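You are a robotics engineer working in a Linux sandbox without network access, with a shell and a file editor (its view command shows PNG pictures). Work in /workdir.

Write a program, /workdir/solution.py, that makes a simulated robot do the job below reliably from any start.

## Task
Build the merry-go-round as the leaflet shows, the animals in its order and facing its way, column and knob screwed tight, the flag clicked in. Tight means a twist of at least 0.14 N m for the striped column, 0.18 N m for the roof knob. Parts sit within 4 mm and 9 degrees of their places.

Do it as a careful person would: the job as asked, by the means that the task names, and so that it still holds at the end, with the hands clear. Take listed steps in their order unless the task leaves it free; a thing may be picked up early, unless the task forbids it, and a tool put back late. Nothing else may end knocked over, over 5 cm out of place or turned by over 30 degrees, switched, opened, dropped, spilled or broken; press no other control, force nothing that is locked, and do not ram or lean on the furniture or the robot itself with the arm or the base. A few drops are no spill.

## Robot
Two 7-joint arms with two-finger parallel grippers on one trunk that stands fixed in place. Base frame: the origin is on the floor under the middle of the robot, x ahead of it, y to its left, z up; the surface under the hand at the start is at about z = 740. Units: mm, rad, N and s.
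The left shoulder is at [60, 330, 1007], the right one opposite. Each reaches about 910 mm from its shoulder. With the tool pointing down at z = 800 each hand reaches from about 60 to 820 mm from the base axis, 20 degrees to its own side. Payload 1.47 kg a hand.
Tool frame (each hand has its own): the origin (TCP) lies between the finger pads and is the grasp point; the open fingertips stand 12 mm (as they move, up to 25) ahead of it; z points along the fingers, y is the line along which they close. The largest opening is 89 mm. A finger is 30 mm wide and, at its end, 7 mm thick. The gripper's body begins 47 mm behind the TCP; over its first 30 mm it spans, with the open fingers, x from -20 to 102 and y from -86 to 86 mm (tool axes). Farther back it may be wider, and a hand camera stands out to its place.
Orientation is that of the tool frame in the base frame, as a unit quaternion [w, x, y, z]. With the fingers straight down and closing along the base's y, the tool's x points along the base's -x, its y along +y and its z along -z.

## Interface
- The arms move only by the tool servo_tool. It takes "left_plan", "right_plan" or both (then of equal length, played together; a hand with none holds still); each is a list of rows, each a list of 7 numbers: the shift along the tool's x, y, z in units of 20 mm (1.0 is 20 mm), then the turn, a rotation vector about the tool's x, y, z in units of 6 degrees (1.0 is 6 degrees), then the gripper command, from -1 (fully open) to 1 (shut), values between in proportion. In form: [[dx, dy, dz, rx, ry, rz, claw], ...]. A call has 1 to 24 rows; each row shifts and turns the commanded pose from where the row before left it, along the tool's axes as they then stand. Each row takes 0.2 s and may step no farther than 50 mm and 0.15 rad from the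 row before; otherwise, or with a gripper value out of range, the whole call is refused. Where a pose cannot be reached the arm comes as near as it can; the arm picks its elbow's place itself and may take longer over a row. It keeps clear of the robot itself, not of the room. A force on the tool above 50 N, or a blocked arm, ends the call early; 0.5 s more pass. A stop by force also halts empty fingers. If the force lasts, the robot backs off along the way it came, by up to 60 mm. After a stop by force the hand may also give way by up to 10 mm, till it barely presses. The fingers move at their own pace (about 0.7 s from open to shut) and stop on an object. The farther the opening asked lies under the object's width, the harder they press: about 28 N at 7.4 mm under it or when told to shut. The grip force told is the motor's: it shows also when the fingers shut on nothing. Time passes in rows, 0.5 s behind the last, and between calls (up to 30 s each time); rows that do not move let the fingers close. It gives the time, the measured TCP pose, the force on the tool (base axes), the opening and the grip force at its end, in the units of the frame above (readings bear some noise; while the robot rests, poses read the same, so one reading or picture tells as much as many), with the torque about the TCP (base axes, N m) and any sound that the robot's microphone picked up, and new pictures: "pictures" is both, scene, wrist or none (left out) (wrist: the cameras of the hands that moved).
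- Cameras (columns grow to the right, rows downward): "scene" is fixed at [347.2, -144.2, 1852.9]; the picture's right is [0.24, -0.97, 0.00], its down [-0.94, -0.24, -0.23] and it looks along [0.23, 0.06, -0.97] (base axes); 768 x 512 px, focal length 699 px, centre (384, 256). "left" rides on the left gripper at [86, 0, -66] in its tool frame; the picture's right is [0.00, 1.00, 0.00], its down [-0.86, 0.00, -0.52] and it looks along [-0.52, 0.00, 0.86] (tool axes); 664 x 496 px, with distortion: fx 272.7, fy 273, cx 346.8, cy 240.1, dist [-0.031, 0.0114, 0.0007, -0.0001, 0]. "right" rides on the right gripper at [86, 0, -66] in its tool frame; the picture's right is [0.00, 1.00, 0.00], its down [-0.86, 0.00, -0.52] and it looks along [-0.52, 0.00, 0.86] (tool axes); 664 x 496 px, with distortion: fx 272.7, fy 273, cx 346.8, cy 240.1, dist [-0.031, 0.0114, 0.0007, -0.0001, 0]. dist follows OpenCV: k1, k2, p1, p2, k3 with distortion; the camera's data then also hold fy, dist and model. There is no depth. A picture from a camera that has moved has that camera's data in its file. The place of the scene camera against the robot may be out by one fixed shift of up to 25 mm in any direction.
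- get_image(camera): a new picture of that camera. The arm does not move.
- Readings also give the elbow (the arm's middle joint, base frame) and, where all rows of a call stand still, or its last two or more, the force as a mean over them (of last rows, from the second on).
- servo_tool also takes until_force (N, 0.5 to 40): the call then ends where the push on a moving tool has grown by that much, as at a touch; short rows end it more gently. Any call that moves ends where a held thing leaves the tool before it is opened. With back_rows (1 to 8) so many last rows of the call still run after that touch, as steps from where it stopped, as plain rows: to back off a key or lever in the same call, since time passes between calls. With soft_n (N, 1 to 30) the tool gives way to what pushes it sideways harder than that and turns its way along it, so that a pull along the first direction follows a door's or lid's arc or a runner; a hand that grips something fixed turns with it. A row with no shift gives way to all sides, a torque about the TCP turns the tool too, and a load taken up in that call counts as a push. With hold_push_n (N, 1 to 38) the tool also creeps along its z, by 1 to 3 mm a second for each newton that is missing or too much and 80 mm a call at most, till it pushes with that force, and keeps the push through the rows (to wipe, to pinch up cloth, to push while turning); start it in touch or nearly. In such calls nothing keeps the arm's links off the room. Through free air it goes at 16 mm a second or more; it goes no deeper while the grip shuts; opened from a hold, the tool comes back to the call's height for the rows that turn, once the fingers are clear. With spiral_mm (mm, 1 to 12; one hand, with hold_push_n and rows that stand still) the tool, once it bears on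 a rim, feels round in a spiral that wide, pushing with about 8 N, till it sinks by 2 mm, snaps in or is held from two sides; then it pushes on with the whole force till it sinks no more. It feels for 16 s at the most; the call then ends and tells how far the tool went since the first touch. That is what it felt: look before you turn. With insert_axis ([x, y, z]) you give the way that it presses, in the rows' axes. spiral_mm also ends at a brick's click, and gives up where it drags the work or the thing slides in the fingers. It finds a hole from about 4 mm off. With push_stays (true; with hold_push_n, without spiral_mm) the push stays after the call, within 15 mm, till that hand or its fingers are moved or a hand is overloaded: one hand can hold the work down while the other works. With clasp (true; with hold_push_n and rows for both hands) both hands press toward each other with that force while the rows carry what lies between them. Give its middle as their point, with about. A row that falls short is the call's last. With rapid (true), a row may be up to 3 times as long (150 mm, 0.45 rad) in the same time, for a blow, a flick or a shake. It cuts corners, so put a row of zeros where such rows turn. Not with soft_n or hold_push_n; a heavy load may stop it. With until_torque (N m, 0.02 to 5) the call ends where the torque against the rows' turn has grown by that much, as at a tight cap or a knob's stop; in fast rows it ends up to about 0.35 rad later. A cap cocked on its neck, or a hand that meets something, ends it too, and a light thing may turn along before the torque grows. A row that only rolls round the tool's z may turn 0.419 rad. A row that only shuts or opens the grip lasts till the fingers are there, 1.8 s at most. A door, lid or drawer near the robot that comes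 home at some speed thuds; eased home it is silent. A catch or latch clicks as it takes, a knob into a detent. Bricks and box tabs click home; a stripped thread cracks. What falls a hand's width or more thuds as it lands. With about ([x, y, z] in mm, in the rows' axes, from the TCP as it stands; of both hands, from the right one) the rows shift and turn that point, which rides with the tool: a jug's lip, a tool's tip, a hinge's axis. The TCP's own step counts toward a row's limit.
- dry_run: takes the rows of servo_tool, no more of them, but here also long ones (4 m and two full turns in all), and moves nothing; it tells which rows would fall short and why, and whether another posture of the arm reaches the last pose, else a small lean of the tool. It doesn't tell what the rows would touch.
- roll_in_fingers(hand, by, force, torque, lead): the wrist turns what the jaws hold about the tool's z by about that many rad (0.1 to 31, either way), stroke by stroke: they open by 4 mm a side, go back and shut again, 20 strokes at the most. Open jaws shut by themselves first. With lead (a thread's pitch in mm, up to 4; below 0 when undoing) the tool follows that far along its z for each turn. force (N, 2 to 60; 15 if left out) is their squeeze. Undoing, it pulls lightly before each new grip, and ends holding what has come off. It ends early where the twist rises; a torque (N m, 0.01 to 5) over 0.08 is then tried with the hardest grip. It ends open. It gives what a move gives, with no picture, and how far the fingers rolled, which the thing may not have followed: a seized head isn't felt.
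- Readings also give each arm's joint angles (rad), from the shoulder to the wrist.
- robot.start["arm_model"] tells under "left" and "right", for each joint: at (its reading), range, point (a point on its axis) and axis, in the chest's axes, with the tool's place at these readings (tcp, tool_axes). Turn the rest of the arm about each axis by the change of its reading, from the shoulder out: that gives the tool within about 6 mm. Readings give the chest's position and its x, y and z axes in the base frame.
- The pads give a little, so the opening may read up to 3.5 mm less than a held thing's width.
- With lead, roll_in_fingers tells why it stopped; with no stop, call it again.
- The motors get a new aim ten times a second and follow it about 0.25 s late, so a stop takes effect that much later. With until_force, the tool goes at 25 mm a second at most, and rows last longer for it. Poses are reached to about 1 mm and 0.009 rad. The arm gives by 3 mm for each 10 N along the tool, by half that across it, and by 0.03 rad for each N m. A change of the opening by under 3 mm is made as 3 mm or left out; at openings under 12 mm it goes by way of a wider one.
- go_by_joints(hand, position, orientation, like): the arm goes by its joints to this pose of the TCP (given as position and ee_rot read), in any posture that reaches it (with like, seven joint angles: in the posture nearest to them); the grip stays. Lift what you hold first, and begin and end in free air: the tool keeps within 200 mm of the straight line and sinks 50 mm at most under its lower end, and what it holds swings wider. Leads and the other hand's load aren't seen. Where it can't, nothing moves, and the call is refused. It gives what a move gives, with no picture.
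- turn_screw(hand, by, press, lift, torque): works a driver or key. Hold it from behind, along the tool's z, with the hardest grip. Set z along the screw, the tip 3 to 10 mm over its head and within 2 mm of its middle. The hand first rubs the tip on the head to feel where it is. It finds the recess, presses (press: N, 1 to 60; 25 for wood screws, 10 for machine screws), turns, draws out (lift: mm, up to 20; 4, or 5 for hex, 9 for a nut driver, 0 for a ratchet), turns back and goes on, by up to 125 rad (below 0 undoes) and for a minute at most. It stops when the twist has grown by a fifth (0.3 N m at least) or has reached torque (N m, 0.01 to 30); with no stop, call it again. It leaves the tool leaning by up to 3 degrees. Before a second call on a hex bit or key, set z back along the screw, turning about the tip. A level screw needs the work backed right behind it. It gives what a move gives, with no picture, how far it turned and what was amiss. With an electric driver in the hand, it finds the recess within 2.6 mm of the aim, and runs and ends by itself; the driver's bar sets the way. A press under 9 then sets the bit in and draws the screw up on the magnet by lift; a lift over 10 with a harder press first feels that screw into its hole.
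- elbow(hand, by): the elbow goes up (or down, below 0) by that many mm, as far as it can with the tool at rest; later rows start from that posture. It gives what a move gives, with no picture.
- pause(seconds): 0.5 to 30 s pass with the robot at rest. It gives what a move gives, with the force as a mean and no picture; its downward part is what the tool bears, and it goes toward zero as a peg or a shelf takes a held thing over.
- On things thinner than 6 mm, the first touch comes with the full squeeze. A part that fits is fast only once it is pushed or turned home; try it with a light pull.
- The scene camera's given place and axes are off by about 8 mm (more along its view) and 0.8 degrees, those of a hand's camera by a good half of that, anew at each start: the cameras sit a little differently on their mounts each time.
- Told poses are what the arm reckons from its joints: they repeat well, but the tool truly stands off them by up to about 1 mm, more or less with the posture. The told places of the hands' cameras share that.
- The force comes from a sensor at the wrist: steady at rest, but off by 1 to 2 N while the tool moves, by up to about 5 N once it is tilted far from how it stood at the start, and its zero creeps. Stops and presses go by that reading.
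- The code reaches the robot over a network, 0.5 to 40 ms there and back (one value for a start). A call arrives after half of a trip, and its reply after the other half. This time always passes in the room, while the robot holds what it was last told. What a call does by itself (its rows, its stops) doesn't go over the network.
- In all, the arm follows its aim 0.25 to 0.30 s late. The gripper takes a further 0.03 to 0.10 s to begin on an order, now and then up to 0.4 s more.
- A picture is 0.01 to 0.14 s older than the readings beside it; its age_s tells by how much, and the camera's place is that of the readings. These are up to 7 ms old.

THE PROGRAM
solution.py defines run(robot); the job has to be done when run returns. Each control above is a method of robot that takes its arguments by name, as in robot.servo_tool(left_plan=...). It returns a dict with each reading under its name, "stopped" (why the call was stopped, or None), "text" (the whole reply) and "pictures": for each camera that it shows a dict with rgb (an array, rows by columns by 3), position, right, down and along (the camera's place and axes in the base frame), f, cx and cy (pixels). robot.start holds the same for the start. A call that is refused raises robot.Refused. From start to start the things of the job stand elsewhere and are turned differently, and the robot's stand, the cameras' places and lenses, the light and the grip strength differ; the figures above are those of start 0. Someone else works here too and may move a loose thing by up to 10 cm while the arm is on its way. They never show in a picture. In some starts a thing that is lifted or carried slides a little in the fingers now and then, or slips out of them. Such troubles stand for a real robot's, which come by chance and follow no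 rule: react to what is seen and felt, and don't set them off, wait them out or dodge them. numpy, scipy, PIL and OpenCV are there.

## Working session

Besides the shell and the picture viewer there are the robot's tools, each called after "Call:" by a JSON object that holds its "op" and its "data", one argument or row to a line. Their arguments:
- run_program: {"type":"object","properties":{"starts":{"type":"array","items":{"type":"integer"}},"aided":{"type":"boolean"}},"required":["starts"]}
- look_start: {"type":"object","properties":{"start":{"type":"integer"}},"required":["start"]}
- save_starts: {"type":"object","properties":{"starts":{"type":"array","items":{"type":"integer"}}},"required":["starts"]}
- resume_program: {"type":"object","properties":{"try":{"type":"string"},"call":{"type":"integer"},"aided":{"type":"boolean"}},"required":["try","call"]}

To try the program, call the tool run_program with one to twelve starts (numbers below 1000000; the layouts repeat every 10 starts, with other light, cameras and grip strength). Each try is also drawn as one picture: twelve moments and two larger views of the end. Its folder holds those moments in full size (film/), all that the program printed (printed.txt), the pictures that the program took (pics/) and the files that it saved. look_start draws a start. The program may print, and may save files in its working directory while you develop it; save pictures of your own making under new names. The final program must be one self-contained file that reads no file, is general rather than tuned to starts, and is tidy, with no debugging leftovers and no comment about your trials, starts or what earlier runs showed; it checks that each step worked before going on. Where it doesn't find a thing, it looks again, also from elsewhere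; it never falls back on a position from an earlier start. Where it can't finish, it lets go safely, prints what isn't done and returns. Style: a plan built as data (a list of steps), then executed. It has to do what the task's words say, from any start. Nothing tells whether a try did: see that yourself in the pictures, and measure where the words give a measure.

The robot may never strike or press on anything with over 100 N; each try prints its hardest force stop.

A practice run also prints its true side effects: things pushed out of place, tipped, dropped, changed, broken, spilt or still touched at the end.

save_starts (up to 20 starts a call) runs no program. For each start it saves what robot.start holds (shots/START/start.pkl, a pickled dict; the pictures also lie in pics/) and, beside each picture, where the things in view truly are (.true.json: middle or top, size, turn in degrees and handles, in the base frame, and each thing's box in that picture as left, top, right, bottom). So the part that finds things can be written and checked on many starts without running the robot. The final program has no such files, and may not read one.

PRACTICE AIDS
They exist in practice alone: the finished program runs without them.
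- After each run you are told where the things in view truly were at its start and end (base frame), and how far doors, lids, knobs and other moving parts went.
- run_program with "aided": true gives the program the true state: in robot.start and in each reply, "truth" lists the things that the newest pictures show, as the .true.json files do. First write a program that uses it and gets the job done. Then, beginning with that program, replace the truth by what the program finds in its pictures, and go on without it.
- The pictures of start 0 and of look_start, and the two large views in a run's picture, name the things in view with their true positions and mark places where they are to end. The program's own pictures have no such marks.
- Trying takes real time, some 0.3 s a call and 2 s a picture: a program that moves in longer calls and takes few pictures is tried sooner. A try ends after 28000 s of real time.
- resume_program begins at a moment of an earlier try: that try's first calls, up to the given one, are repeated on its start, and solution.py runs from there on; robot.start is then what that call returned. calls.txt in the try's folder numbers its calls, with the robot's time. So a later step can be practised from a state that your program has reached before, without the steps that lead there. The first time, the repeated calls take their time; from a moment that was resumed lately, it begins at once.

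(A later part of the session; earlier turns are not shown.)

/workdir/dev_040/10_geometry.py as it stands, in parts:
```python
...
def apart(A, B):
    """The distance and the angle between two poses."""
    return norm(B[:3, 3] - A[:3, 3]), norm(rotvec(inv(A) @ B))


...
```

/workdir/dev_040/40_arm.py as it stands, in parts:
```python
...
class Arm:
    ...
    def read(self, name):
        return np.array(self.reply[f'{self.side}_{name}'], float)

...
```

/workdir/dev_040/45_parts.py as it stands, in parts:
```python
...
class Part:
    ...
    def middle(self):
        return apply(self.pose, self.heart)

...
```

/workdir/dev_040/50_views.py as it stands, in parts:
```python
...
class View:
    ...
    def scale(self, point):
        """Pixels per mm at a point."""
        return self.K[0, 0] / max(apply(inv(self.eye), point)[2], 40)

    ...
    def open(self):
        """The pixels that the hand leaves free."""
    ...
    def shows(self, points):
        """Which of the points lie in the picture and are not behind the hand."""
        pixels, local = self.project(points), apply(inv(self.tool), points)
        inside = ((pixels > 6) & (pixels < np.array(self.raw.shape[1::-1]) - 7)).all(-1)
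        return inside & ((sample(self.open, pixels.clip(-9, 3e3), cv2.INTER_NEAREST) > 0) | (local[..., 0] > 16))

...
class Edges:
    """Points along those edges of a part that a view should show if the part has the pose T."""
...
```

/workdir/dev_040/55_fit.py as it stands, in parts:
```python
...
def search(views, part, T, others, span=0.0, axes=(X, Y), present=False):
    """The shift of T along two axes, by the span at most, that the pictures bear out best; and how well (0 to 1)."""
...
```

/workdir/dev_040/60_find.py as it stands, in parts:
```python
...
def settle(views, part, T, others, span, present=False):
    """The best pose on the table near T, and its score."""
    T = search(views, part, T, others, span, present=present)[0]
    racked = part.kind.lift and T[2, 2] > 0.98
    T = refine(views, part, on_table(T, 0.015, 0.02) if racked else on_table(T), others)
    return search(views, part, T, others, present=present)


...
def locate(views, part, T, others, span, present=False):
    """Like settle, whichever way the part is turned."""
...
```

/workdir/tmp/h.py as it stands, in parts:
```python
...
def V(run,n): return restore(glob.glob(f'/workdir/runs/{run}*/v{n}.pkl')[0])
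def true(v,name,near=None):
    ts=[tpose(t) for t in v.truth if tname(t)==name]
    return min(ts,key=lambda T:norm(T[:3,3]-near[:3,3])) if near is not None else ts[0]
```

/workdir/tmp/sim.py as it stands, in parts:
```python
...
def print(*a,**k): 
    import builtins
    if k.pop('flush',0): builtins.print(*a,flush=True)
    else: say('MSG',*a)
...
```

```bash
cd /workdir && cat dev/55_fit.py dev/60_find.py; cat tmp/e.py tmp/g1.py tmp/two.sh
```

```text
# ---------------------------------------------------------------------------------------------------- fitting

def motion(x):
    return pose(x[:3], rot(x[3:]))


@dataclass
class Guess:
    """A pose, and how far it may be off: in shift along and turn about the axes of a frame."""
    pose: np.ndarray
    frame: np.ndarray
    spread: tuple
    x: np.ndarray = field(default_factory=lambda: np.zeros(6))

    @property
    def best(self):
        return self.frame @ motion(self.x) @ inv(self.frame) @ self.pose

    def slopes(self, points, gradients):
        """How residuals change with x, given their gradients at the points."""
        R = self.frame[:3, :3]
        return np.c_[gradients @ R, np.cross(points - apply(self.frame, self.x[:3]), gradients) @ R]


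def on_table(T, tilt=0.002, turn=0.3):
    return Guess(T, pose(T[:3, 3]), (15, 15, 0.4, tilt, tilt, turn))


def residuals(edges, T, softness):
    """How far the part's edges at the pose T lie from their matches, with weights that play down the outliers."""
    points = apply(T, edges.own)
    off = ((edges.view.project(points) - edges.pixels) * edges.normals).sum(1)
    weights = np.sqrt(edges.weights / (1 + (off / softness) ** 2))
    return points, weights * off, weights[:, None] * np.einsum('ni,nij->nj', edges.normals, edges.view.slopes(points))


def refine(views, part, guess, others, reaches=(3.5, 2.5, 1.5)):
    """The pose near the guess at which the part's edges lie best on those of the pictures."""
    prior = np.diag(1 / np.square(guess.spread))
    for reach in reaches:
        matches = [edges.match(reach) for edges in (Edges(view, part, guess.best, others) for view in views) if edges]
        for softness in (reach, reach / 2, reach / 3):
            normal, pull = prior.copy(), prior @ guess.x
            for edges in matches:
                points, off, gradients = residuals(edges, guess.best, softness)
                J = guess.slopes(points, gradients)
                normal, pull = normal + J.T @ J, pull + J.T @ off
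            guess.x = guess.x - np.linalg.solve(normal, pull)
    return guess.best


def search(views, part, T, others, span=0.0, axes=(X, Y), present=False):
    """The shift of T along two axes, by the span at most, that the pictures bear out best; and how well (0 to 1)."""
    sets = [edges for edges in (Edges(view, part, T, others, 140) for view in views) if edges.share > 0.2]
    if not sets:
        return T, 0.0
    count = min(round(span * max(edges.view.scale(T[:3, 3]) for edges in sets) / 1.5), 16)
    shifts = np.array(list(itertools.product(np.linspace(-span, span, 2 * count + 1) * (count > 0), repeat=2))) @ axes
    scores = sum(edges.agreement(shifts, present) for edges in sets) / sum(edges.weights.sum() for edges in sets)
    return shifted(T, shifts[scores.argmax()]), float(scores.max())


def advantage(view, part, T, rival, pixels):
    """How much better the picture bears out the pose T than its rival, on the edges that lie so many pixels apart."""
    scores = []
    for own, other in ((T, rival), (rival, T)):
        edges = Edges(view, part, own, (), 900)
        differ = np.abs(((view.project(apply(other, edges.own)) - edges.pixels) * edges.normals).sum(1)) > pixels
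        scores.append(edges.fits(np.zeros((1, 3)), True)[differ].sum() / (differ.sum() + 4))
    return scores[0] - scores[1]


def calibrate(arm, sightings):
    """Finds how the camera sits from sightings (view, part, the pose that it seems to have there) of parts at rest."""
    views, parts = (list(dict.fromkeys(sighting[k] for sighting in sightings)) for k in (0, 1))
    matches = [Edges(view, part, T, ()).match(2) for view, part, T in sightings]
    mount = Guess(np.eye(4), np.eye(4), (8, 8, 8, 0.01, 0.01, 0.01))
    guesses = {part: on_table(pose([*T[:2, 3], TABLE_Z], rot(Z * heading(T[:, 0])))) for _, part, T in sightings}
    guesses.update({view: Guess(np.eye(4), view.tool, (0.3, 0.3, 0.3, 0.001, 0.001, 0.001)) for view in views})
    unknowns = [mount, *guesses.values()]
    columns = {key: np.arange(6) + 6 * (k + 1) for k, key in enumerate(guesses)}
    prior = np.diag(np.concatenate([1 / np.square(guess.spread) for guess in unknowns]))
    for softness in (100, 20, 5, 2, 1, 0.7, 0.5):
        normal, pull = prior.copy(), prior @ np.concatenate([guess.x for guess in unknowns])
        for edges in matches:
            place, jitter = guesses[edges.part], guesses[edges.view]
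            points, off, gradients = residuals(edges, jitter.best @ place.best, softness)
            J = np.c_[-Guess(np.eye(4), edges.view.eye, ()).slopes(points, gradients),
                      place.slopes(points, gradients), jitter.slopes(points, gradients)]
            index = np.r_[np.arange(6), columns[edges.part], columns[edges.view]]
            normal[np.ix_(index, index)] += J.T @ J
            pull[index] += J.T @ off
        for guess, step in zip(unknowns, np.linalg.solve(normal, pull).reshape(-1, 6)):
            guess.x = guess.x - step
        arm.mount = mount.best
    for part in parts:
        part.pose = guesses[part].best


# ---------------------------------------------------------------------------------------------------- finding

SEEN = 0.5                  # the score from which a part counts as seen where it is expected ...
FOUND = 0.62                # ... and where it is not
PLAIN = 0.82                # the score from which there is no better pose to look for
TABLE_AREA = np.array([(230, -760), (960, 690)])
GAPS = {'roof': 22, 'column': 7, 'flag': 10}        # half of how far apart the patches of one part may lie


def silhouette(view, parts):
    """The pixels that these parts cover."""
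    mask = np.zeros_like(view.open)
    for part in parts:
        for triangle in view.project(apply(part.pose, part.shape.triangles)).clip(-3e3, 3e3):
            cv2.fillConvexPoly(mask, triangle.round().astype(np.int32), 1)
    return cv2.dilate(mask, np.ones((5, 5), np.uint8)) > 0


def patches(view, part, neighbours=()):
    """The middle and the length, in pixels, of each patch of the part's colour that lies outside its neighbours."""
    mask = ((view.tint(part.kind.colours[:1]) > 0.5) * view.open * ~silhouette(view, neighbours)).astype(np.uint8)
    size = 2 * round(view.scale(np.r_[view.eye[:2, 3], TABLE_Z]) * GAPS.get(part.name, 1)) + 1
    mask = cv2.morphologyEx(mask, cv2.MORPH_OPEN, np.ones((3, 3), np.uint8)) if neighbours else mask
    mask = cv2.morphologyEx(mask, cv2.MORPH_CLOSE, cv2.getStructuringElement(cv2.MORPH_ELLIPSE, (size, size)))
    contours = cv2.findContours(mask, cv2.RETR_EXTERNAL, cv2.CHAIN_APPROX_NONE)[0]
    return [(pixel, max(sides)) for pixel, sides, _ in (cv2.minAreaRect(c) for c in contours if len(c) >= 14)]


def spots(view, part, height, others):
    """Where at that height the middle of the part may be, judged by the patches of its colour."""
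    found, eye, colour = [], view.eye[:3, 3], part.kind.colours[0]
    others = [other for other in others if other is not part and other.pose is not None]
    alike = tuple(other for other in others if colour in other.kind.colours or other.name == 'holder')
    for pixel, length in dict.fromkeys(patches(view, part) + (patches(view, part, alike) if part.lost_at is not None else [])):
        point, behind = view.at_height(pixel, height), view.at_height(pixel, TABLE_Z)
        if point is None or (point[:2] < TABLE_AREA[0]).any() or (point[:2] > TABLE_AREA[1]).any():
            continue
        if 0.6 * part.extents[1] < length / view.scale(point) < 1.45 * part.extents[2] + 8 and not any(
                norm(other.middle - point) < 22 and other.name != 'holder'
                or hidden(other.shape, other.pose, eye, [behind if colour in other.kind.colours else point])[0]
                for other in others):
            found.append(point)
    return found


def perches(views, part, others):
    """Points, at any height, where two pictures both show a patch that may be the part; the likeliest first."""
    pairs = [(norm(a - b), (a + b) / 2) for height in TABLE_Z + np.arange(5, 170, 4)
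             for one, other in itertools.combinations([spots(view, part, height, others) for view in views], 2)
             for a in one for b in other]
    places = []
    for miss, point in sorted(pairs, key=lambda pair: pair[0]):
        if miss < 6 + 0.1 * part.shape.radius and all(norm((point - place)[:2]) > 25 for place in places):
            places.append(point)
    return places


def nearest_views(views, point, count):
    views = [view for view in views if view.shows(point[None])[0]]
    return sorted(views, key=lambda view: norm(view.eye[:3, 3] - point))[:count]


def settle(views, part, T, others, span, present=False):
    """The best pose on the table near T, and its score."""
    T = search(views, part, T, others, span, present=present)[0]
    racked = part.kind.lift and T[2, 2] > 0.98
    T = refine(views, part, on_table(T, 0.015, 0.02) if racked else on_table(T), others)
    return search(views, part, T, others, present=present)


def evidence(views, part, T, others, score):
    """The score as weighed by the length of the edges in sight, so that no pose wins by hiding its misfits."""
    sets = [Edges(view, part, T, others, 140) for view in views]
    return (score - 0.25) * sum(edges.stride * edges.weights.sum() for edges in sets) ** 0.7


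def locate(views, part, T, others, span, present=False):
    """Like settle, whichever way the part is turned."""
    def best(T, yaws, span):
        tries = [search(views[:2], part, part.moved(T, apply(T, part.heart), yaw), (), span, present=present) for yaw in yaws]
        return [T for T, score in sorted(tries, key=lambda result: -result[1]) if score > 0.5 * SEEN]

    yaws = part.yaws(T)
    rough = best(T, yaws, span)[:3]
    if len(yaws) > 1:
        rough = [(best(T, yaws[1] * np.linspace(-0.4, 0.4, 5), 3) or [T])[0] for T in rough]
    return max((settle(views, part, T, others, 3, present) for T in rough), default=(T, 0.0),
               key=lambda result: evidence(views, part, result[0], others, result[1]))


def polish(views, part, T, others, present=False):
    """The best pose near T, free to lean and to rise; and its score."""
    for angle in (0.2, 0.1, 0.05):
        T = search(views, part, T, (), 6, (Z, X), present)[0]
        for axis in (Z, X, Y):
            tries = [turned(T, axis * angle * sign, apply(T, part.heart)) for sign in (0, 1, -1)]
            T = max((search(views, part, T, (), 3, present=present) for T in tries), key=lambda result: result[1])[0]
    T = refine(views, part, Guess(T, pose(apply(T, part.heart)), (9, 9, 9, 0.2, 0.2, 0.2)), others, (5, 3.5, 2.5, 1.5))
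    if part.kind.period == ROUND:
        T = T @ pose(0 * X, rot(Z * heading(T[2, :3])))
    return search(views, part, T, others, present=present)


def make_out(views, part, place, others):
    """The best pose, leaning any way, with the part's middle near the place; and its score."""
    leans = sorted(map(part.resting, part.ups()), key=lambda T: apply(T, part.heart)[2])
    leans = leans[:3] + [T for T in leans[3:] if apply(T, part.heart)[2] < place[2] + 15]
    rough = [search(views[:2], part, part.moved(shifted(T, place - apply(T, part.heart)), place, yaw), (),
                    6 + 0.1 * part.shape.radius) for T in leans for yaw in part.yaws(T)]
    return max((polish(views, part, T, others) for T, _ in sorted(rough, key=lambda result: -result[1])[:8]),
               key=lambda result: evidence(views, part, result[0], others, result[1]))


def on_platform(views, pole, platform, others):
    """Poses, with their scores, at which a pole may lie on the platform; against that, only its edges show."""
    views = [view for view in nearest_views(views, platform.middle, 3) if view.scale(platform.middle) > 0.7]
    stance = shifted(pole.resting(pole.kind.falls[0]), Z * (platform.middle[2] - TABLE_Z))
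    results = [locate(views, pole, pole.moved(stance, platform.middle + (x, y, 0)), others, 13, True)
               for x, y in itertools.product(range(-84, 85, 24), repeat=2) if 25 < math.hypot(x, y) < 95]
    return [(T, score) for T, score in results if sum(Edges(view, pole, T, others).share > 0.5 for view in views) > 1]


def find(views, part, stances, others, count=1, present=False):
    """Poses (the best first) at which the pictures show such a part, anywhere on the table in one of the stances.

    A part that was lost may also lie on something, or lean against it.
    """
    results = []
    for stance in stances:
        places = []
        for view in views:
            for point in spots(view, part, apply(stance, part.heart)[2], others):
                if all(norm(point - place) > 14 for place in places):
                    places.append(point)
        results += [locate(nearest_views(views, place, 3), part, part.moved(stance, place), others,
                           6 + 0.14 * part.shape.radius, present) for place in places]

    def weight(result):
        return result[1] if part.lost_at is None else evidence(views, part, result[0], others, result[1])

    def plain(T, score):
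        return score > PLAIN and max(Edges(view, part, T, others).share for view in views) > 0.8

    if part.lost_at is not None and not any(plain(*result) for result in results):
        odd = [make_out(nearest_views(views, place, 3), part, place, others) for place in perches(views, part, others)[:3]]
        for other in others:
            odd += on_platform(views, part, other, others) if (part.name, other.name) == ('pole', 'platform') else []
        results += [(T, score - 0.05) for T, score in odd]
    chosen = []
    for T, score in sorted(results, key=weight, reverse=True):
        if score > (SEEN if present else FOUND) and all(norm(apply(T, part.heart) - apply(other, part.heart)) > 25
                                                        for other in chosen):
            chosen.append(T)
    return chosen[:count]


def sight(views, part):
    """Where each picture, taken by itself, shows a big part; the poses have the camera's error in them."""
    rest, found = part.resting(Z), []
    for view in views:
        for point in spots(view, part, apply(rest, part.heart)[2], ()):
            tries = [search([view], part, part.moved(rest, point, yaw), (), 25) for yaw in part.yaws(rest)]
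            T = max(tries, key=lambda result: result[1])[0]
            T = refine([view], part, Guess(T, pose(T[:3, 3]), (15, 15, 15, 0.01, 0.01, 0.3)), (), (5, 3.5, 2.5, 1.5))
            if Edges(view, part, T, ()).share > 0.7 and search([view], part, T, ())[1] > SEEN:
                found.append((view, part, T))
    middle = np.median([T[:2, 3] for _, _, T in found] or [(0, 0)], axis=0)
    return [(view, part, T) for view, _, T in found if norm(T[:2, 3] - middle) < 25]


def find_leaflet(views, leaflet):
    """The pose at which the leaflet, standing behind the parts, covers most of the white and least of the rest."""
    sheet = leaflet.shape.cloud[:45 * 32].reshape(45, 32, 3)[::4, ::4].reshape(-1, 3)
    best, steps = np.array([800.0, 0.0, 0.0]), np.array([30.0, 40.0, 0.1])
    for counts in ((5, 10, 5), (3, 3, 3), (3, 3, 3)):
        grid = best + steps * np.array(list(itertools.product(*(range(-k, k + 1) for k in counts))))
        points = np.array([apply(pose((x, y, TABLE_Z), rot(Z * yaw)), sheet) for x, y, yaw in grid])
        scores = 0
        for view in views:
            white, pixels = cv2.blur(view.tint(('white',)), (9, 9)), view.project(points)
            scores = scores + (view.shows(points) * (sample(white, pixels.clip(-9, 3e3)) - 0.4)).sum(1)
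        best, steps = grid[np.argmax(scores)], steps / 3
    return settle(views, leaflet, pose((*best[:2], TABLE_Z), rot(Z * best[2])), (), 24)


def find_holder(views, holder, poles, others):
    """The holder has one more place than there are poles, at either end of their row."""
    feet = np.array([pole.pose[:3, 3] for pole in poles])
    along = np.linalg.svd(feet - feet.mean(0))[2][0]
    tries = [holder.moved(holder.resting(Z), feet.mean(0) + side * along * POLE_PITCH / 2, heading(along))
             for side in (1, -1)]
    near = nearest_views(views, feet.mean(0), 4)
    return max((search(near, holder, T, others, 2) for T in tries), key=lambda result: result[1])


def sub(f,a,b):
    import glob
    p=glob.glob('/workdir/dev/'+f+'*')[0]; s=open(p).read(); assert s.count(a)>=1,(f,a); open(p,'w').write(s.replace(a,b))
def cut(f,a,b,new):
    import glob
    p=glob.glob('/workdir/dev/'+f+'*')[0]; s=open(p).read(); i=s.index(a); j=s.index(b,i+1) if b else len(s); open(p,'w').write(s[:i]+new+s[j:])
# which haul would be chosen in a saved state
import os; os.environ['UPTO']='99'
exec(open('/workdir/tmp/d.py').read())
start=pickle.load(open('/workdir/shots/0/start.pkl','rb'))
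class R: pass
def B(run,n):
    r=R(); r.start=start; b=Builder(r); p=pickle.load(open(glob.glob(f'/workdir/runs/{run}*/v{n}.pkl')[0],'rb'))
    for part,q in zip(b.table.parts,p['parts']): part.pose,part.built,part.slot=q[1:]
    return b
if __name__=='__main__':
  for run,n,name in (('036_start60',333,'pole'),('036_start65',327,'pole'),('036_start61',196,'column'),('036_start63',812,'knob'),('036_start68',710,'lion')):
    b=B(run,n); part=b.table.all(name,False)[0]; t=time.time()
    def ap(arm,part,grip):
        f=sys._getframe(1).f_locals; print([(round(o[0],1),o[1].arm.side,o[1].grip.name,o[2],o[3].round()) for o in f['options']]); raise Trouble
    b.approach=ap
    print(run,part.middle.round(),end=' ')
    try: print(b.haul(part))
    except Trouble: pass
    print(round(time.time()-t,1),'s')
#!/bin/bash
# two.sh MODE first last
cd /workdir; export OMP_NUM_THREADS=1
(timeout ${T:-560} python3 tmp/sim.py $1 $(seq $2 2 $3) > tmp/o1.txt 2>&1 &  timeout ${T:-560} python3 tmp/sim.py $1 $(seq $(($2+1)) 2 $3) > tmp/o2.txt 2>&1; wait); cat tmp/o1.txt tmp/o2.txt | cut -c1-${W:-330}
```

```bash
cd /workdir && cat tmp/sim.py; cat tmp/h.py; ls runs | tail -30; df -h /workdir | tail -1
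```

```text
# paper simulator: sim.py MODE seeds...   MODE letters: f = full motion, m = parts moved, d = drops, v = verbose
import os; os.environ['UPTO']='99'
exec(open('/workdir/tmp/d.py').read())
import traceback
MODE=sys.argv[1]
RUNS={0:'034_start30',1:'031_start1',2:'034_start32',3:'030_start3',4:'030_start4',5:'034_start35',6:'034_start36',7:'034_start47',8:'031_start8',9:'034_start39'}
S=types.SimpleNamespace()
class Refused(Exception): pass
LIM=np.array([[-3.054,3.054],[-2.02,2.05],[-3.054,3.054],[0.4,3.15],[-3.054,3.054],[-1.65,3.1],[-3.054,3.054]])
def track(K,q,T):
    q=q.copy()
    for i in range(12):
        F,points,axes=K.forward(q[None]); e=np.r_[(T[:3,3]-F[0,:3,3])/200,rotvec(T@inv(F[0]))]
        if norm(e)<3e-3: return q,True
        J=np.c_[np.cross(axes[0],F[0,:3,3]-points[0])/200,axes[0]]
        q=np.clip(q+np.linalg.solve(J@J.T+1e-3*np.eye(7),J@e),*LIM.T)
    return q,norm(e)<0.02
class Paper:
    Refused=Refused
    def __init__(s,start):
        s.start=start; s.r=dict(start); s.K={k:Kinematics(start,k) for k in ('left','right')}; s.width=0; s.rows=0
        s.T={k:pose(start[k+'_position'],Rotation.from_quat(np.roll(start[k+'_ee_rot'],-1)).as_matrix()) for k in s.K}
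    def put(s,k,T,q,text=''):
        s.T[k]=T; s.r=dict(s.r,text=text,stopped=None); s.r[k+'_position']=T[:3,3]; s.r[k+'_ee_rot']=np.roll(Rotation.from_matrix(T[:3,:3]).as_quat(),1); s.r[k+'_joint angles']=q
        s.r[k+'_elbow']=s.K[k].forward(np.array([q]))[1][0,3]; return s.r
    def play(s,kw,real):
        k='left' if 'left_plan' in kw else 'right'; T=s.T[k]; q=np.array(s.r[k+'_joint angles']); short=False; rows=kw[k+'_plan']
        if not 0<len(rows)<25: raise Refused('rows')
        for n,row in enumerate(rows):
            row=np.array(row)
            if real and (norm(row[:3])*20>50.01 or norm(row[3:6])*rad(6)>0.1501): raise Refused('step')
            N=T@pose(row[:3]*20,rot(row[3:6]*rad(6)))
            if 'f' in MODE:
                for P in line(T,N,50): q,ok=track(s.K[k],q,P); short|=not ok
            T=N
        if 'f' not in MODE: q=s.K[k].solve([T])[0][0]
        return k,T,q,short
    def dry_run(s,**kw): return dict(text='would fall short' if s.play(kw,0)[3] else 'ok')
    def servo_tool(s,**kw):
        if kw.get('until_force')==3: return dict(s.r,stopped='force')
        k,T,q,short=s.play(kw,1); s.rows+=len(kw[k+'_plan'])
        if short: T=s.K[k].forward(q[None])[0][0]; say('SHORT',k)
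        r=s.put(k,T,q,'out of reach' if short else 'heard: snap' if kw.get('until_force')==12 else '')
        want=(1-kw[k+'_plan'][-1][6])/2*FULL_GAP; r[k+'_finger_gap']=max(want,s.width) if want<1 else want; return r
    def elbow(s,hand,by):
        q=s.K[hand].solve([s.T[hand]])[0][0]; old=np.array(s.r[hand+'_joint angles']); q[6]=old[6]+wrap(q[6]-old[6])
        return s.put(hand,s.T[hand],q if np.abs(q-old)[4:].max()<1.5 and abs(q[6])<3.05 else old)
    def go_by_joints(s,hand,position,orientation,like): say('swing'); return s.put(hand,pose(position,Rotation.from_quat(np.roll(orientation,-1)).as_matrix()),np.array(like))
    def roll_in_fingers(s,hand,**k):
        r=s.put(hand,shifted(s.T[hand],-5*Z),s.r[hand+'_joint angles'],'fingers rolled: 30 rose to the torque'); r[hand+'_finger_gap']=45; return r
def say(*a):
    S.log.append(' '.join(map(str,a)))
    if 'v' in MODE: print('   ',*a,flush=True)
PIC=np.zeros((496,664,3),np.float32)
def look(arm):
    v=View.__new__(View); v.arm,v.tool,v.gap=arm,arm.tool,arm.gap; v.raw=PIC; v.K=np.array([[273,0,340],[0,273,245],[0,0,1.]]); v.distortion=np.zeros(5)
    v.told=arm.tool@pose(CAMERA,np.c_[(0,1,0),(-.857,0,-.515),(-.515,0,.857)]); return v
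Arm.look=look
def discover(tab,views):
    for p in tab.missing:
        if p in S.truth and views: p.pose=S.truth[p]
Table.discover=discover; Table.relocate=lambda *a:True; Table.review=lambda *a:None; Table.track_toy=lambda *a,**k:True; Table.track_upright=lambda *a:0.9; Table.track_load=lambda *a:(0,0)
Builder.starts_thread=lambda *a:True
_lose=Part.lose
def lose(p): S.truth[p]=p.pose; _lose(p)
Part.lose=lose
def scatter(tab,p,near,radius,stances):
    for _ in range(300):
        spot=near+radius*np.sqrt(S.rng.random())*level(S.rng.random()*7); T=p.moved(stances[S.rng.integers(len(stances))],spot,S.rng.random()*7 if len(stances)>1 or radius>100 else 0)
        pts=np.vstack(tab.clouds(p)); pts=pts[pts[:,2]<800]
        if 280<spot[0]<880 and abs(spot[1])<640 and cKDTree(pts[:,:2]).query(apply(T,p.shape.cloud)[:,:2])[0].min()>5 and apply(inv(tab['leaflet'].pose),spot)[0]<0 or spot[1]>300 and spot[0]<880 and cKDTree(pts[:,:2]).query(apply(T,p.shape.cloud)[:,:2])[0].min()>30: return T
    return p.pose
def fmt(p): return f'{p.middle[:2].round()} up{p.pose[2,:3].round(1)} z{round(np.degrees(heading(p.pose[:,2])))} x{round(np.degrees(heading(p.pose[:,0])))}'
_pick=Builder.pick
def pick(b,arm,p,g):
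    b.arms[0].robot.width=g.width; say('pick',p.name,arm.side[0],g.name); _pick(b,arm,p,g)
    if S.drop.get(p.name):
        S.drop[p.name]-=1; arm.load=None; b.arms[0].robot.width=0; arm.set_gap(0); p.lose(); p.pose=S.truth[p]
        st=p.stances; w=st+st[1:3]*3*(p.name in RIDERS)
        if p.name=='pole': w=st[1:]
        if p.name=='column': w=st[:1]
        p.pose=scatter(b.table,p,p.middle,220,w); say('DROP',p.name,fmt(p)); p.lose(); raise Dropped('dropped')
Builder.pick=pick
def wrapped(name,f=lambda *a:''):
    g=getattr(Builder,name)
    def h(b,*a):
        r=g(b,*a); say(name,f(r,*a)); return r
    setattr(Builder,name,h)
wrapped('spin',lambda r,a:round(np.degrees(a))); wrapped('haul',lambda r,p:r); wrapped('relay',lambda r,p,*a:f'{r} {fmt(p)}'); wrapped('arrange',lambda r,t,s:f'{s.part} {r.cost:.1f}')
_set=Builder.set_down
def set_down(b,arm,site): _set(b,arm,site); b.arms[0].robot.width=0
Builder.set_down=set_down
_servo=Arm.servo
def servo(arm,poses,**k):
    b=S.b
    if 'f' in MODE and len(poses)>2 and 'hold_push_n' not in k and k.get('until_force') not in (12,3):
        sp=b.space(arm); room=min(sp.hand_room(T,max(arm.gap,1)) for T in poses)
        if room<1.5:
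            T=min(poses,key=lambda T:sp.hand_room(T,max(arm.gap,1))); d,n=min((box_distances(hand_boxes(arm.gap),apply(inv(T),apply(p.pose,p.shape.cloud))).min(),p.name) for p in b.table.parts if p.pose is not None and p is not arm.load)
            if room!=0: say('CLOSE',round(room,1),arm.side,T[:3,3].round(),n,round(d,1),[round(sp.hand_room(T,max(arm.gap,1))) for T in poses])
    if arm.load and not k: S.high+=[(arm.load.name,underside(arm,T)-TABLE_Z) for T in poses]
    return _servo(arm,poses,**k)
Arm.servo=servo
_glide=Builder.glide
def glide(b,arm,goal):
    r=_glide(b,arm,goal)
    if not r and 'g' in MODE:
        sp=b.space(arm); f=lambda T:f'{T[:3,3].round()} z{T[:3,2].round(1)} x{T[:3,0].round(1)} q{arm.joints.solve([T])[0][0].round(1)} s{arm.joints.solve([T])[1][0]:.1f} room {sp.room(arm,[T]):.0f} up {[len(list(ways_up(arm,T,z,sp))) for z in FLOORS]}'
        say('NOGLIDE routes',len(list(routes(arm,goal,sp))),'q',arm.read('joint angles').round(1),'\n      from',f(arm.aim),'\n      to',f(goal))
    return r
Builder.glide=glide
def print(*a,**k): 
    import builtins
    if k.pop('flush',0): builtins.print(*a,flush=True)
    else: say('MSG',*a)
for seed in map(int,sys.argv[2:]):
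    lay=seed%10; S.rng=np.random.default_rng(seed); S.log=[]; S.truth={}; S.high=[]; t0=time.time()
    st=pickle.load(open(f'/workdir/runs/{RUNS[lay]}/state0.pkl','rb')); R=Paper(pickle.load(open(f'/workdir/shots/{lay}/start.pkl','rb'))); S.b=b=Builder(R)
    for p,v in zip(b.table.parts,st['parts']): p.pose,p.built,p.slot=v
    S.drop={s.part:1 for s in PLAN if 'd' in MODE and S.rng.random()<0.6}
    if 'm' in MODE:
        for p in b.table.parts:
            if p.name not in ('leaflet','holder','pole','base') and S.rng.random()<0.5: p.pose=scatter(b.table,p,p.middle,100,[p.pose])
    res='ok'; fails=[]
    for step in PLAN:
        n=len(S.log)
        job=Job(step)
        while not job.done and job.tries<TRIES:
            try: b.attempt(job)
            except Trouble as e: print(e); b.recover()
            except Exception: res=traceback.format_exc()[-700:]; break
        ok=job.done
        if not ok:
            p=b.table.all(step.part,False)[0] if b.table.all(step.part,False) else None
            fails.append(step.part+' '+(fmt(p) if p and p.pose is not None else '')+' '+' | '.join(list(dict.fromkeys(S.log[n:]))[:7]))
            pickle.dump(dict(step=PLAN.index(step),parts=[(q.pose,q.built,q.slot) for q in b.table.parts]),open(f'/workdir/tmp/fail{seed}_{step.part[:4]}.pkl','wb'))
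            if p is None: break
            site=b.sites(step)[0]; p.pose,p.built,p.slot=shifted(site.pose,-Z*step.thread),True,site.slot; b.failures.clear()
    b.stand_clear()
    count=lambda w:sum(l.startswith(w) for l in S.log)
    print(seed,res,{w:count(w) for w in ('DROP','relay True','haul True','spin','swing','SHORT','CLOSE','MSG') if count(w)},'worst',max([float(l.split()[-1]) for l,m in zip(S.log,S.log[1:]) if l.startswith('arrange') and m.startswith('pick')]),f'rows {R.rows} {time.time()-t0:.0f}s',flush=True)
    if 'h' in MODE: print('   ',' '.join(f'{n[:4]} {len(h)}:{np.mean(h):.0f}/{max(h):.0f}' for n in dict.fromkeys(n for n,_ in S.high) for h in [[z for m,z in S.high if m==n]]),flush=True)
    for f in fails: print('    FAIL',f[:420],flush=True)
    for l in dict.fromkeys(l for l in S.log if l.startswith(('CLOSE','MSG')) and 'dropped' not in l and 'cannot be picked' not in l): print('    ',l,flush=True)
exec(open('/workdir/tmp/w.py').read().rsplit("if __name__",1)[0])
def V(run,n): return restore(glob.glob(f'/workdir/runs/{run}*/v{n}.pkl')[0])
def true(v,name,near=None):
    ts=[tpose(t) for t in v.truth if tname(t)==name]
    return min(ts,key=lambda T:norm(T[:3,3]-near[:3,3])) if near is not None else ts[0]
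035_start50
035_start52
035_start53
035_start54
035_start55
035_start57
035_start58
036_start60
036_start61
036_start62
036_start63
036_start64
036_start65
036_start66
036_start67
036_start68
036_start69
037_start61
038_start65
039_start65
040_start70
040_start71
040_start72
040_start73
040_start74
040_start75
040_start76
040_start77
040_start78
040_start79
/dev/vda        252G  9.1G   73G  12% /
```

```bash
cd /workdir; grep -n -A28 'practice drop pole' runs/040_start76/log.txt | cut -c1-200 | head -60; cat tmp/w.py | head -30
```

```text
124: 241  ?? practice drop pole [687.3 178.9 893.5]
125- 243  servo l [684.3 170.2 946.9] F [ 0.2 -0.1  0. ] gap 22.0 heard: thud
126- 244  travel failed L [684 170 947]z[  0   0 -10]x[3 9 0] [592  79 925]z[ -2  -1 -10]x[ 9  4 -2] [ 0.2  0.6  0.1  1.2 -0.1  1.3  1.5] the pole slipped out of the fingers
127- 244  !! Dropped the pole slipped out of the fingers
128- 244 recover
129- 244 seek pole
130- 244  look_round [687.9 179.4 740. ] 300
131- 255  discover [3] -> None ([], [('pole off [ 0.7 -0.9 -0.2] yaw -0 tilt 93/92.9', array([703., 125., 748.]))])
132- 255  look_round [702.7 125.1 747.8] 227.24
133- 267  discover [3] -> None ([], [('pole off [-0.1 -1.1  0.2] yaw -0 tilt 93/92.9', array([702., 125., 748.]))])
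134- 267 arrange [147] pole -> 1.5 L (10, 0, -25, 0, 0) site(platform,3) spin 0 
135- 267 pick L pole (10, 0, -25, 0, 0)
136- 271  relocate v271 pole -> True pole off [ 0.5 -0.2  0. ] yaw 0 tilt 0/0.0
137- 273  relocate v273 pole -> True pole off [ 0.5 -0.7 -0. ] yaw -0 tilt 0/0.1
138- 277 line_up L site(platform,3)
139- 278  track_load v278 -> (0.36,0.00) pole off [ 0.3 -0.8 -0.3] yaw 0 tilt 0/0.2
140- 278  lookout v278 site(platform,3) -> [ 435 -102  894]z[ 4  2 -9]x[-8 -4 -4] 
141- 284  elbow l 135 [ 0.4  0.5  0.7  1.8 -0.8  1.1 -1.2]
142- 285  elbow l 134 [ 0.4  0.5  0.7  1.8 -0.8  1.1 -1.2]
143- 286  track_load v286 -> (0.43,0.00) pole off [ 1.1  0.9 -0.4] yaw -0 tilt 0/0.1
144- 286  track_toy v286 -> True platform off [0.2 0.7 0.2] yaw 0 tilt 0/0.1
145- 286  track_upright v286 platform -> 0.86 platform off [0.2 0.7 0.2] yaw 0 tilt 0/0.1
146- 290  track_load v290 -> (0.37,0.00) pole off [ 1.3  0.6 -0.1] yaw 0 tilt 0/0.1
147- 290 enter L site(platform,3) pole
148- 294  sink L site(platform,3) 5.50 -> True h 3.5 F [ 0.7 -0.3  0. ]
149- 294 lower L site(platform,3)
150- 295  sink L site(platform,3) 0.50 -> True h -0.2 F [0.9 0.2 2.8]
151- 297 confirm L pole
152- 298  track_toy v298 -> True platform off [0.4 0.6 0.2] yaw -0 tilt 0/0.1
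# w.py RUN n1 n2 ... : overlay believed parts (before that picture was used) on saved views
import os; os.environ['UPTO']='89'
exec(open('/workdir/tmp/d.py').read())
def restore(f):
    p=pickle.load(open(f,'rb')); a=FakeArm(p['side']); a.mount=p['mount']; a.gain=p['gain']; v=load(f,{p['side']:a})
    tab=Table([q[0] for q in p['parts']])
    for part,q in zip(tab.parts,p['parts']): part.pose,part.built,part.slot=q[1:]
    if p['load']:
        a.hold=p['load'][1]; a.grip=Grip(**p['load'][2]); a.load=min([q for q in tab.parts if q.name==p['load'][0] and q.pose is not None],key=lambda q:norm(q.pose[:3,3]-(v.tool@a.hold)[:3,3]))
    return v,tab
def draw(v,tab,k=1.0,box=(0,0,664,400)):
    im=np.clip(v.rgb[...,::-1],0,255).astype(np.uint8)[box[1]:box[3],box[0]:box[2]]; im=cv2.resize(im,None,fx=k,fy=k,interpolation=cv2.INTER_CUBIC)
    for p in tab.parts:
        if p.pose is not None and apply(inv(v.eye),p.middle)[2]>20:
            for u in ((Edges(v,p,p.pose,tab.parts).pixels-box[:2]+.5)*k-.5).round().astype(int): cv2.circle(im,tuple(u.tolist()),0,(255,255,0),-1)
    cv2.putText(im,v.name,(3,12),0,0.45,(0,255,255)); return im
if __name__=='__main__':
    d=glob.glob(f'/workdir/runs/{sys.argv[1]}*')[0]; ims=[]
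    for a in sys.argv[2:]:
        n,*o=a.split(':'); v,tab=restore(f'{d}/v{n}.pkl')
        if o: b=tuple(map(int,o[0].split(','))); ims.append(draw(v,tab,min(664/(b[2]-b[0]),400/(b[3]-b[1])),b))
        else: ims.append(draw(v,tab))
    tile(ims,min(2,len(ims)))
```

```bash
cd /workdir && sed -n 1,30p dev/10_geometry.py; cat dev/25_shapes.py | cut -c1-170 | sed -n 1,79p
```

```text
"""Builds the toy merry-go-round that the leaflet shows.

Every part is known by its shape and colour.  The hand cameras are calibrated on the parts themselves, each part is
measured again right before it is gripped and while it is held, and each step is checked before the next begins.
Lengths are in mm, poses are 4 x 4 matrices in the robot's base frame.
"""
import functools
import itertools
import math
import re
from dataclasses import dataclass, field, replace
from typing import Callable

import cv2
import numpy as np
from scipy.spatial import cKDTree
from scipy.spatial.transform import Rotation

rad = math.radians
X, Y, Z = np.eye(3)
TABLE_Z = 740.0


# ---------------------------------------------------------------------------------------------------- poses

def unit(v):
    v = np.asarray(v, float)
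    return v / np.maximum(np.linalg.norm(v, axis=-1, keepdims=True), 1e-12)


OUTLINES = {  # side views of the animals: x forward from the square hole, z up from the feet
    'pony': [(-24.7, 0), (-16.4, 0), (-14.2, 15), (13.7, 15), (16.7, 0), (24.8, 0), (24.8, 5), (23.2, 19.6),
             (25.2, 25.6), (24.2, 32.6), (27.2, 43.8), (34.3, 42.2), (36.7, 44.4), (37.1, 47.2), (28.9, 57.6),
             (25.6, 60.2), (21.8, 60.8), (20.4, 65), (18.3, 65), (17.7, 56.5), (10.1, 39), (-14.6, 39), (-23.5, 36),
             (-34.4, 32), (-36.4, 29), (-36, 15.6), (-33.8, 13.4), (-31.1, 15), (-29.7, 24), (-27.9, 25.8),
             (-26.3, 24.4), (-24.5, 17)],
    'elephant': [(-25.2, 0), (-12, 0), (-11.8, 15.8), (12.8, 15.8), (13, 0), (24.2, 0), (24.4, 26.2), (29.4, 30.3),
                 (37, 43.5), (36.2, 58.4), (34, 60.6), (31.4, 59.4), (30.4, 49.5), (28.4, 48.7), (24.4, 51), (20.6, 51),
                 (16.6, 49.7), (11.6, 46.9), (-11.4, 46.9), (-17.6, 46.1), (-22.6, 43.3), (-27, 37.3), (-28.4, 30.5),
                 (-27.6, 25.4), (-25.8, 22.2)],
    'rabbit': [(-27.3, 0), (-15.8, 0), (-12.3, 14.8), (14.7, 14.8), (17.6, 0), (25.8, 0), (25.6, 4.4), (22.4, 20.4),
               (22.2, 29.4), (29.9, 31.2), (32.7, 33.6), (33.1, 37.4), (30.9, 42), (25, 46.4), (20, 48.2), (17.2, 58.8),
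               (13.5, 65.4), (10, 64.4), (10.3, 55.4), (13.1, 46), (9.9, 37.8), (4, 38.4), (-12.9, 42.6), (-20.8, 40.4),
               (-26.3, 36.4), (-31.5, 35.8), (-34, 32.4), (-34, 29), (-31.5, 26.4), (-27.7, 25.6), (-26.5, 20.4)],
    'lion': [(-25.3, 0), (-15.4, 0), (-13.2, 15.6), (13.7, 15.6), (15.9, 0), (25.6, 0), (25, 9.5), (23, 24.3),
             (25.2, 30.8), (32.3, 29.3), (33.7, 32.8), (36.9, 34.8), (37.2, 40.7), (32.3, 45.1), (32.9, 51.6),
             (24.4, 50.6), (22.8, 55.6), (20.8, 56.2), (18.2, 49.9), (11.5, 49.3), (11.5, 42.9), (6.2, 40.9), (6, 37.2),
             (-17.6, 37.2), (-22.7, 36.2), (-27.3, 41.1), (-26.7, 49.5), (-29.7, 52.4), (-33.6, 51.4), (-34.4, 46.1),
             (-33.2, 40.2), (-25.9, 31.6), (-26.5, 25.3), (-24.9, 19.4)],
}

HOLE_RADIUS = 66.0          # of the ring of square holes in the platform
POLE_FOOT = 2.5             # how high over the platform's underside a pole stands
POLE_PITCH = 55.0           # of the poles in their holder
LEAN = rad(29)              # of the leaflet
POLE = (bar([(0, 0), (5, 0), (5, 112.1), (3.5, 113.6), (0, 113.6)])
        + lathe([(0, 34.2), (7.5, 34.2), (8.8, 37), (8.8, 41), (0, 41)], 24))


def ring_shape(outer, bore):
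    return Shape(lathe([(bore, 0), (outer, 0), (outer, 7.3), (bore, 7.3), (bore, 0)]))


def hole(slot):
    """The frame of one of the platform's holes in the platform's own; its x points outward."""
    return pose(level(slot * math.pi / 2) * HOLE_RADIUS, rot(Z * slot * math.pi / 2))


@functools.cache
def platform_shape(taken=()):
    """The platform, with poles in the holes that are taken."""
    corners = [(x * 5.3, y * 5.3, 16) for x, y in ((1, -1), (1, 1), (-1, 1), (-1, -1))]
    rims = [edge for slot in range(4) if slot not in taken for edge in square_rim(apply(hole(slot), corners))]
    poles = [apply(shifted(hole(slot), Z * POLE_FOOT), face) for slot in taken for face in POLE]
    return Shape(lathe([(9.5, 0), (92, 0), (92, 16), (21, 16), (21, 32.1), (9.5, 32.1), (9.5, 0)], 64) + poles, rims)


def animal_shape(outline):
    x, z = np.array([p for p in outline if -15.5 < p[0] < 12.5 and 30 < p[1] < 47.1][::-1]).T
    corners = [(a * 5.25, b * 5.25, np.interp(a * 5.25, x, z)) for a, b in ((1, -1), (1, 1), (-1, 1), (-1, -1))]
    return Shape(slab(outline, 19.7), square_rim(corners))


def leaflet_shape(width=420, height=297):
    top = (height * math.sin(LEAN), height * math.cos(LEAN))
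    shape = Shape(slab([(0, 0), (3, 0), (top[0] + 3, top[1]), top], width))
    shape.cloud = np.array([(share * top[0] + back * (1 - share), y, share * top[1]) for back in (0, 60, 120)
                            for y in np.linspace(-width / 2, width / 2, 45) for share in np.linspace(0, 1, 32)])
    return shape


SHAPES = {
    'base': Shape(lathe([(0, 0), (99.8, 0), (99.8, 19.4), (89.6, 31.5), (0, 31.5)], 64)
                  + lathe([(9, 31.5), (9, 71.3), (6.5, 74.3), (4, 74.3), (4, 85), (3, 86), (0, 86)], 24)),
    'bearing ring': ring_shape(24.1, 9.5),
    'platform': platform_shape(),
    'column': Shape(lathe([(0, 0), (16.1, 0), (16.1, 89.6), (3.7, 89.6), (3.7, 151.6), (2.7, 152.6), (0, 152.6)], 32)),
    'pole': Shape(POLE),
    'roof': Shape(lathe([(4.4, 0), (96, 0), (96, 9.2), (17.9, 30.5), (17.9, 45), (4.4, 45), (4.4, 0)], 60)),
    'crown ring': ring_shape(21, 4.5),
    'knob': Shape(lathe([(0, 0), (14.7, 0), (14.7, 19.7), (10.8, 24.8), (3.1, 24.8), (3.1, 18), (0, 18)], 36)),
    'flag': Shape(lathe([(0, 0), (3, 0), (3, 11.3), (8, 11.3), (8, 26.3), (2.5, 26.3), (2.5, 61), (0, 61)], 24)
                  + slab([(2.5, 41.5), (32.5, 50.25), (2.5, 59)], 1.5)),
    'holder': Shape(slab([(-135, 0), (135, 0), (135, 22), (-135, 22)], 50)),
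    'leaflet': leaflet_shape(),
    **{name: animal_shape(outline) for name, outline in OUTLINES.items()},
}
```

```bash
cd /workdir && export OMP_NUM_THREADS=1; grep -n -B12 -m1 'was stopped on its way' runs/040_start76/log.txt | cut -c1-180; cat > tmp/r1.py <<'E'
exec(open('/workdir/tmp/h.py').read())
run='040_start76'
ns=sorted(int(os.path.basename(f)[1:-4]) for f in glob.glob(f'/workdir/runs/{run}/v*.pkl'))
for n in [n for n in ns if 244<n<275 or 380<n<520][:30]:
    v,tab=V(run,n); p=tab['rabbit']
    if not v.shows(p.middle[None])[0]: continue
    try: T0=true(v,'rabbit')
    except: continue
    T,s=settle([v],p,p.pose,tab.parts,8,True); L,sl=locate([v],p,p.pose,tab.parts,9,True)
    print(n,'scale %.2f share %.2f'%(v.scale(p.middle),Edges(v,p,p.pose,tab.parts).share),'s1 %.2f s4 %.2f'%(search([v],p,p.pose,tab.parts,1.5,present=True)[1],search([v],p,p.pose,tab.parts,4,present=True)[1]),'off',np.round(apart(p.pose,T0),2),'settle %.2f'%s,np.round(apart(T,T0),2),'loc %.2f'%sl,np.round(apart(L,T0),2))
E
python3 tmp/r1.py
```

```text
206- 377  look_round [702.6  91.1 747.5] 227.24
207- 383   elbow l 135 [-0.3  0.5  0.4  1.8  0.6  0.8 -1.5]
208- 389  discover [3] -> None ([], [('pole off [ 0.4 -0.8 -0.7] yaw -0 tilt 93/92.9', array([702.,  91., 747.]))])
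209- 389 arrange [3] pole -> inf None None None spin 0 
210- 389 make_handy pole inf
211- 389  relay pole [  0   0 751]z[-10   0   0]x[ 0  0 10] inf
212- 389  relay pole [705 148 750]z[  0 -10  -1]x[ 0 -1 10] inf [  0   0 751]z[-10   0   0]x[ 0  0 10]
213- 389  relay pole [  0   0 751]z[-10   0   0]x[ 0  0 10] inf [  0   0 751]z[-10   0   0]x[ 0  0 10]
214- 389  haul pole
215- 393   relocate v393 pole -> True pole off [-0.3 -0.7 -0.6] yaw -1 tilt 93/92.9
216- 395   relocate v395 pole -> True pole off [ 0.  -1.7 -0.1] yaw -0 tilt 93/92.9
217- 396   servo l [704.4  91.3 782.8] F [-0.8  0.3  1.8] gap 55.4 stopped in row 7 (left hand): touch
218: 396   !! Trouble the left hand was stopped on its way
247 scale 1.07 share 1.00 s1 0.61 s4 0.61 off [5.44 0.19] settle 0.62 [3.2  0.15] loc 0.84 [0.88 0.01]
250 scale 1.09 share 1.00 s1 0.59 s4 0.60 off [5.44 0.19] settle 0.86 [1.19 0.  ] loc 0.86 [1.18 0.  ]
255 scale 1.08 share 1.00 s1 0.58 s4 0.58 off [5.44 0.19] settle 0.84 [0.87 0.  ] loc 0.84 [0.83 0.  ]
259 scale 1.38 share 1.00 s1 0.55 s4 0.55 off [5.44 0.19] settle 0.56 [4.22 0.17] loc 0.80 [0.79 0.01]
263 scale 1.46 share 1.00 s1 0.52 s4 0.51 off [5.44 0.19] settle 0.69 [0.85 0.06] loc 0.86 [0.7  0.01]
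267 scale 1.30 share 1.00 s1 0.56 s4 0.57 off [5.44 0.19] settle 0.57 [5.32 0.17] loc 0.81 [1.07 0.  ]
271 scale 1.11 share 1.00 s1 0.55 s4 0.56 off [5.44 0.19] settle 0.80 [1.12 0.01] loc 0.80 [1.14 0.01]
273 scale 1.39 share 1.00 s1 0.52 s4 0.52 off [5.44 0.19] settle 0.80 [1.43 0.01] loc 0.80 [1.34 0.01]
385 scale 1.48 share 0.89 s1 0.48 s4 0.52 off [5.44 0.19] settle 0.52 [2.96 0.19] loc 0.84 [0.99 0.01]
389 scale 1.32 share 1.00 s1 0.56 s4 0.57 off [5.44 0.19] settle 0.56 [4.87 0.17] loc 0.83 [0.96 0.  ]
393 scale 1.41 share 1.00 s1 0.57 s4 0.58 off [5.44 0.19] settle 0.82 [1.19 0.01] loc 0.82 [1.25 0.  ]
395 scale 1.86 share 1.00 s1 0.58 s4 0.59 off [5.44 0.19] settle 0.64 [2.15 0.08] loc 0.80 [1.24 0.  ]
401 scale 1.60 share 1.00 s1 0.57 s4 0.56 off [5.44 0.19] settle 0.55 [4.06 0.22] loc 0.79 [0.78 0.  ]
403 scale 2.22 share 0.75 s1 0.44 s4 0.45 off [5.44 0.19] settle 0.53 [1.52 0.21] loc 0.78 [1.01 0.  ]
411 scale 2.14 share 1.00 s1 0.38 s4 0.38 off [5.44 0.19] settle 0.49 [0.9  0.09] loc 0.83 [0.95 0.  ]
413 scale 3.50 share 0.88 s1 0.81 s4 0.81 off [0.95 0.  ] settle 0.82 [0.95 0.01] loc 0.82 [0.95 0.01]
421 scale 1.44 share 0.65 s1 0.83 s4 0.83 off [0.95 0.  ] settle 0.83 [0.8  0.01] loc 0.83 [0.8  0.01]
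427 scale 1.60 share 1.00 s1 0.72 s4 0.78 off [0.95 0.  ] settle 0.78 [0.62 0.  ] loc 0.78 [0.69 0.01]
429 scale 2.21 share 0.79 s1 0.77 s4 0.77 off [0.95 0.  ] settle 0.78 [0.68 0.  ] loc 0.78 [0.71 0.  ]
435 scale 1.41 share 1.00 s1 0.78 s4 0.80 off [0.95 0.  ] settle 0.81 [0.95 0.  ] loc 0.81 [0.95 0.  ]
437 scale 1.85 share 1.00 s1 0.79 s4 0.80 off [0.95 0.  ] settle 0.81 [1.11 0.  ] loc 0.81 [1.11 0.  ]
440 scale 1.40 share 1.00 s1 0.79 s4 0.79 off [0.95 0.  ] settle 0.82 [1.23 0.  ] loc 0.82 [1.21 0.  ]
442 scale 1.85 share 1.00 s1 0.78 s4 0.78 off [0.95 0.  ] settle 0.80 [1.05 0.  ] loc 0.80 [1.05 0.  ]
448 scale 1.60 share 1.00 s1 0.73 s4 0.77 off [0.95 0.  ] settle 0.77 [0.59 0.  ] loc 0.77 [0.55 0.  ]
450 scale 2.22 share 0.77 s1 0.78 s4 0.78 off [0.95 0.  ] settle 0.78 [0.59 0.  ] loc 0.79 [0.64 0.  ]
458 scale 2.18 share 1.00 s1 0.84 s4 0.84 off [0.95 0.  ] settle 0.84 [0.95 0.01] loc 0.84 [0.95 0.01]
460 scale 3.49 share 0.89 s1 0.81 s4 0.81 off [0.95 0.  ] settle 0.81 [0.7  0.01] loc 0.81 [0.7  0.01]
```

```bash
cd /workdir && sed -n 218,330p runs/040_start76/log.txt | grep -v -E 'relay|make_handy|arrange|recover' | cut -c1-150 | head -44; python3 tmp/w.py 040_start76 421 429 437 450
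```

```text
 396   !! Trouble the left hand was stopped on its way
 397  servo l [704.5  91.4 781.6] F [ 0.4  0.  -0.3] gap 63.7 
 398  haul pole
 401   relocate v401 pole -> True pole off [-0.1 -0.6 -0.1] yaw -0 tilt 93/92.9
 403   relocate v403 pole -> True pole off [-0.4 -1.1  0. ] yaw -1 tilt 93/92.9
 404   servo l [699.3  99.4 787.3] F [ 0.1 -0.4  0.8] gap 56.2 stopped in row 6 (left hand): touch
 404   !! Trouble the left hand was stopped on its way
 405  servo l [700.1 100.4 787.2] F [ 0.7  0.2 -0.2] gap 63.7 
 406  haul pole
 411   relocate v411 pole -> True pole off [ 0.5 -1.1  0.3] yaw -0 tilt 93/92.9
 411   relocate v411 rabbit -> True rabbit off [ 0.7  0.4 -0.6] yaw -0 tilt 0/0.1
 413   relocate v413 pole -> True pole off [0.2 0.1 0.2] yaw -0 tilt 93/92.9
 414   servo l [705.5  93.4 782.7] F [-0.2 -0.1  0.7] gap 56.2 stopped in row 7 (left hand): touch
 414   !! Trouble the left hand was stopped on its way
 415  servo l [705.7  93.7 781.9] F [ 0.5  0.  -0.3] gap 64.1 
 416  haul pole
 421   relocate v421 pole -> True pole off [ 0.1 -0.8  0.3] yaw -0 tilt 93/92.9
 423   relocate v423 pole -> True pole off [-0.2  0.   0.3] yaw -0 tilt 93/92.9
 423   !! Moved the pole has been moved
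 423  haul pole
 427   relocate v427 pole -> True pole off [-0.1  1.6  0.4] yaw 0 tilt 93/92.9
 429   relocate v429 pole -> True pole off [-0.3  2.3  0.8] yaw 1 tilt 93/92.9
 430   servo l [701.6 102.8 787.1] F [-0.2 -0.1  1.7] gap 56.2 stopped in row 6 (left hand): touch
 430   !! Trouble the left hand was stopped on its way
 431  servo l [701.4 102.9 786. ] F [ 0.8  0.1 -0.5] gap 64.1 
 432  haul pole
 435   relocate v435 pole -> True pole off [-0.1  0.8  0.9] yaw 1 tilt 93/92.9
 437   relocate v437 pole -> True pole off [ 0.  -2.2  1. ] yaw 0 tilt 93/92.8
 437   !! Moved the pole has been moved
 437  haul pole
 440   relocate v440 pole -> True pole off [-0.  -1.4  0.7] yaw -0 tilt 93/92.8
 442   relocate v442 pole -> True pole off [ 0.2 -2.2  1. ] yaw 0 tilt 93/92.8
 443   servo l [704.8  91.5 782.7] F [-0.7  0.2  1.4] gap 55.1 stopped in row 7 (left hand): touch
 443   !! Trouble the left hand was stopped on its way
 444  servo l [704.8  91.7 781.7] F [ 0.5  0.  -0.5] gap 63.4 
 445  haul pole
 448   relocate v448 pole -> True pole off [-0.  -0.5  0.9] yaw 0 tilt 93/92.8
 450   relocate v450 pole -> True pole off [-0.2 -1.5  0.5] yaw 0 tilt 93/92.9
 451   servo l [700.9  99.2 787.2] F [-0.5  0.   1.5] gap 56.5 stopped in row 6 (left hand): touch
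 451   !! Trouble the left hand was stopped on its way
 452  servo l [700.7  99.1 785.8] F [ 0.4  0.2 -0.3] gap 64.4 
 453  haul pole
 458   relocate v458 pole -> True pole off [ 0.3 -0.5  0.7] yaw 0 tilt 93/92.9
 460   relocate v460 pole -> True pole off [-0.  -0.6  0.9] yaw -0 tilt 93/92.9
```

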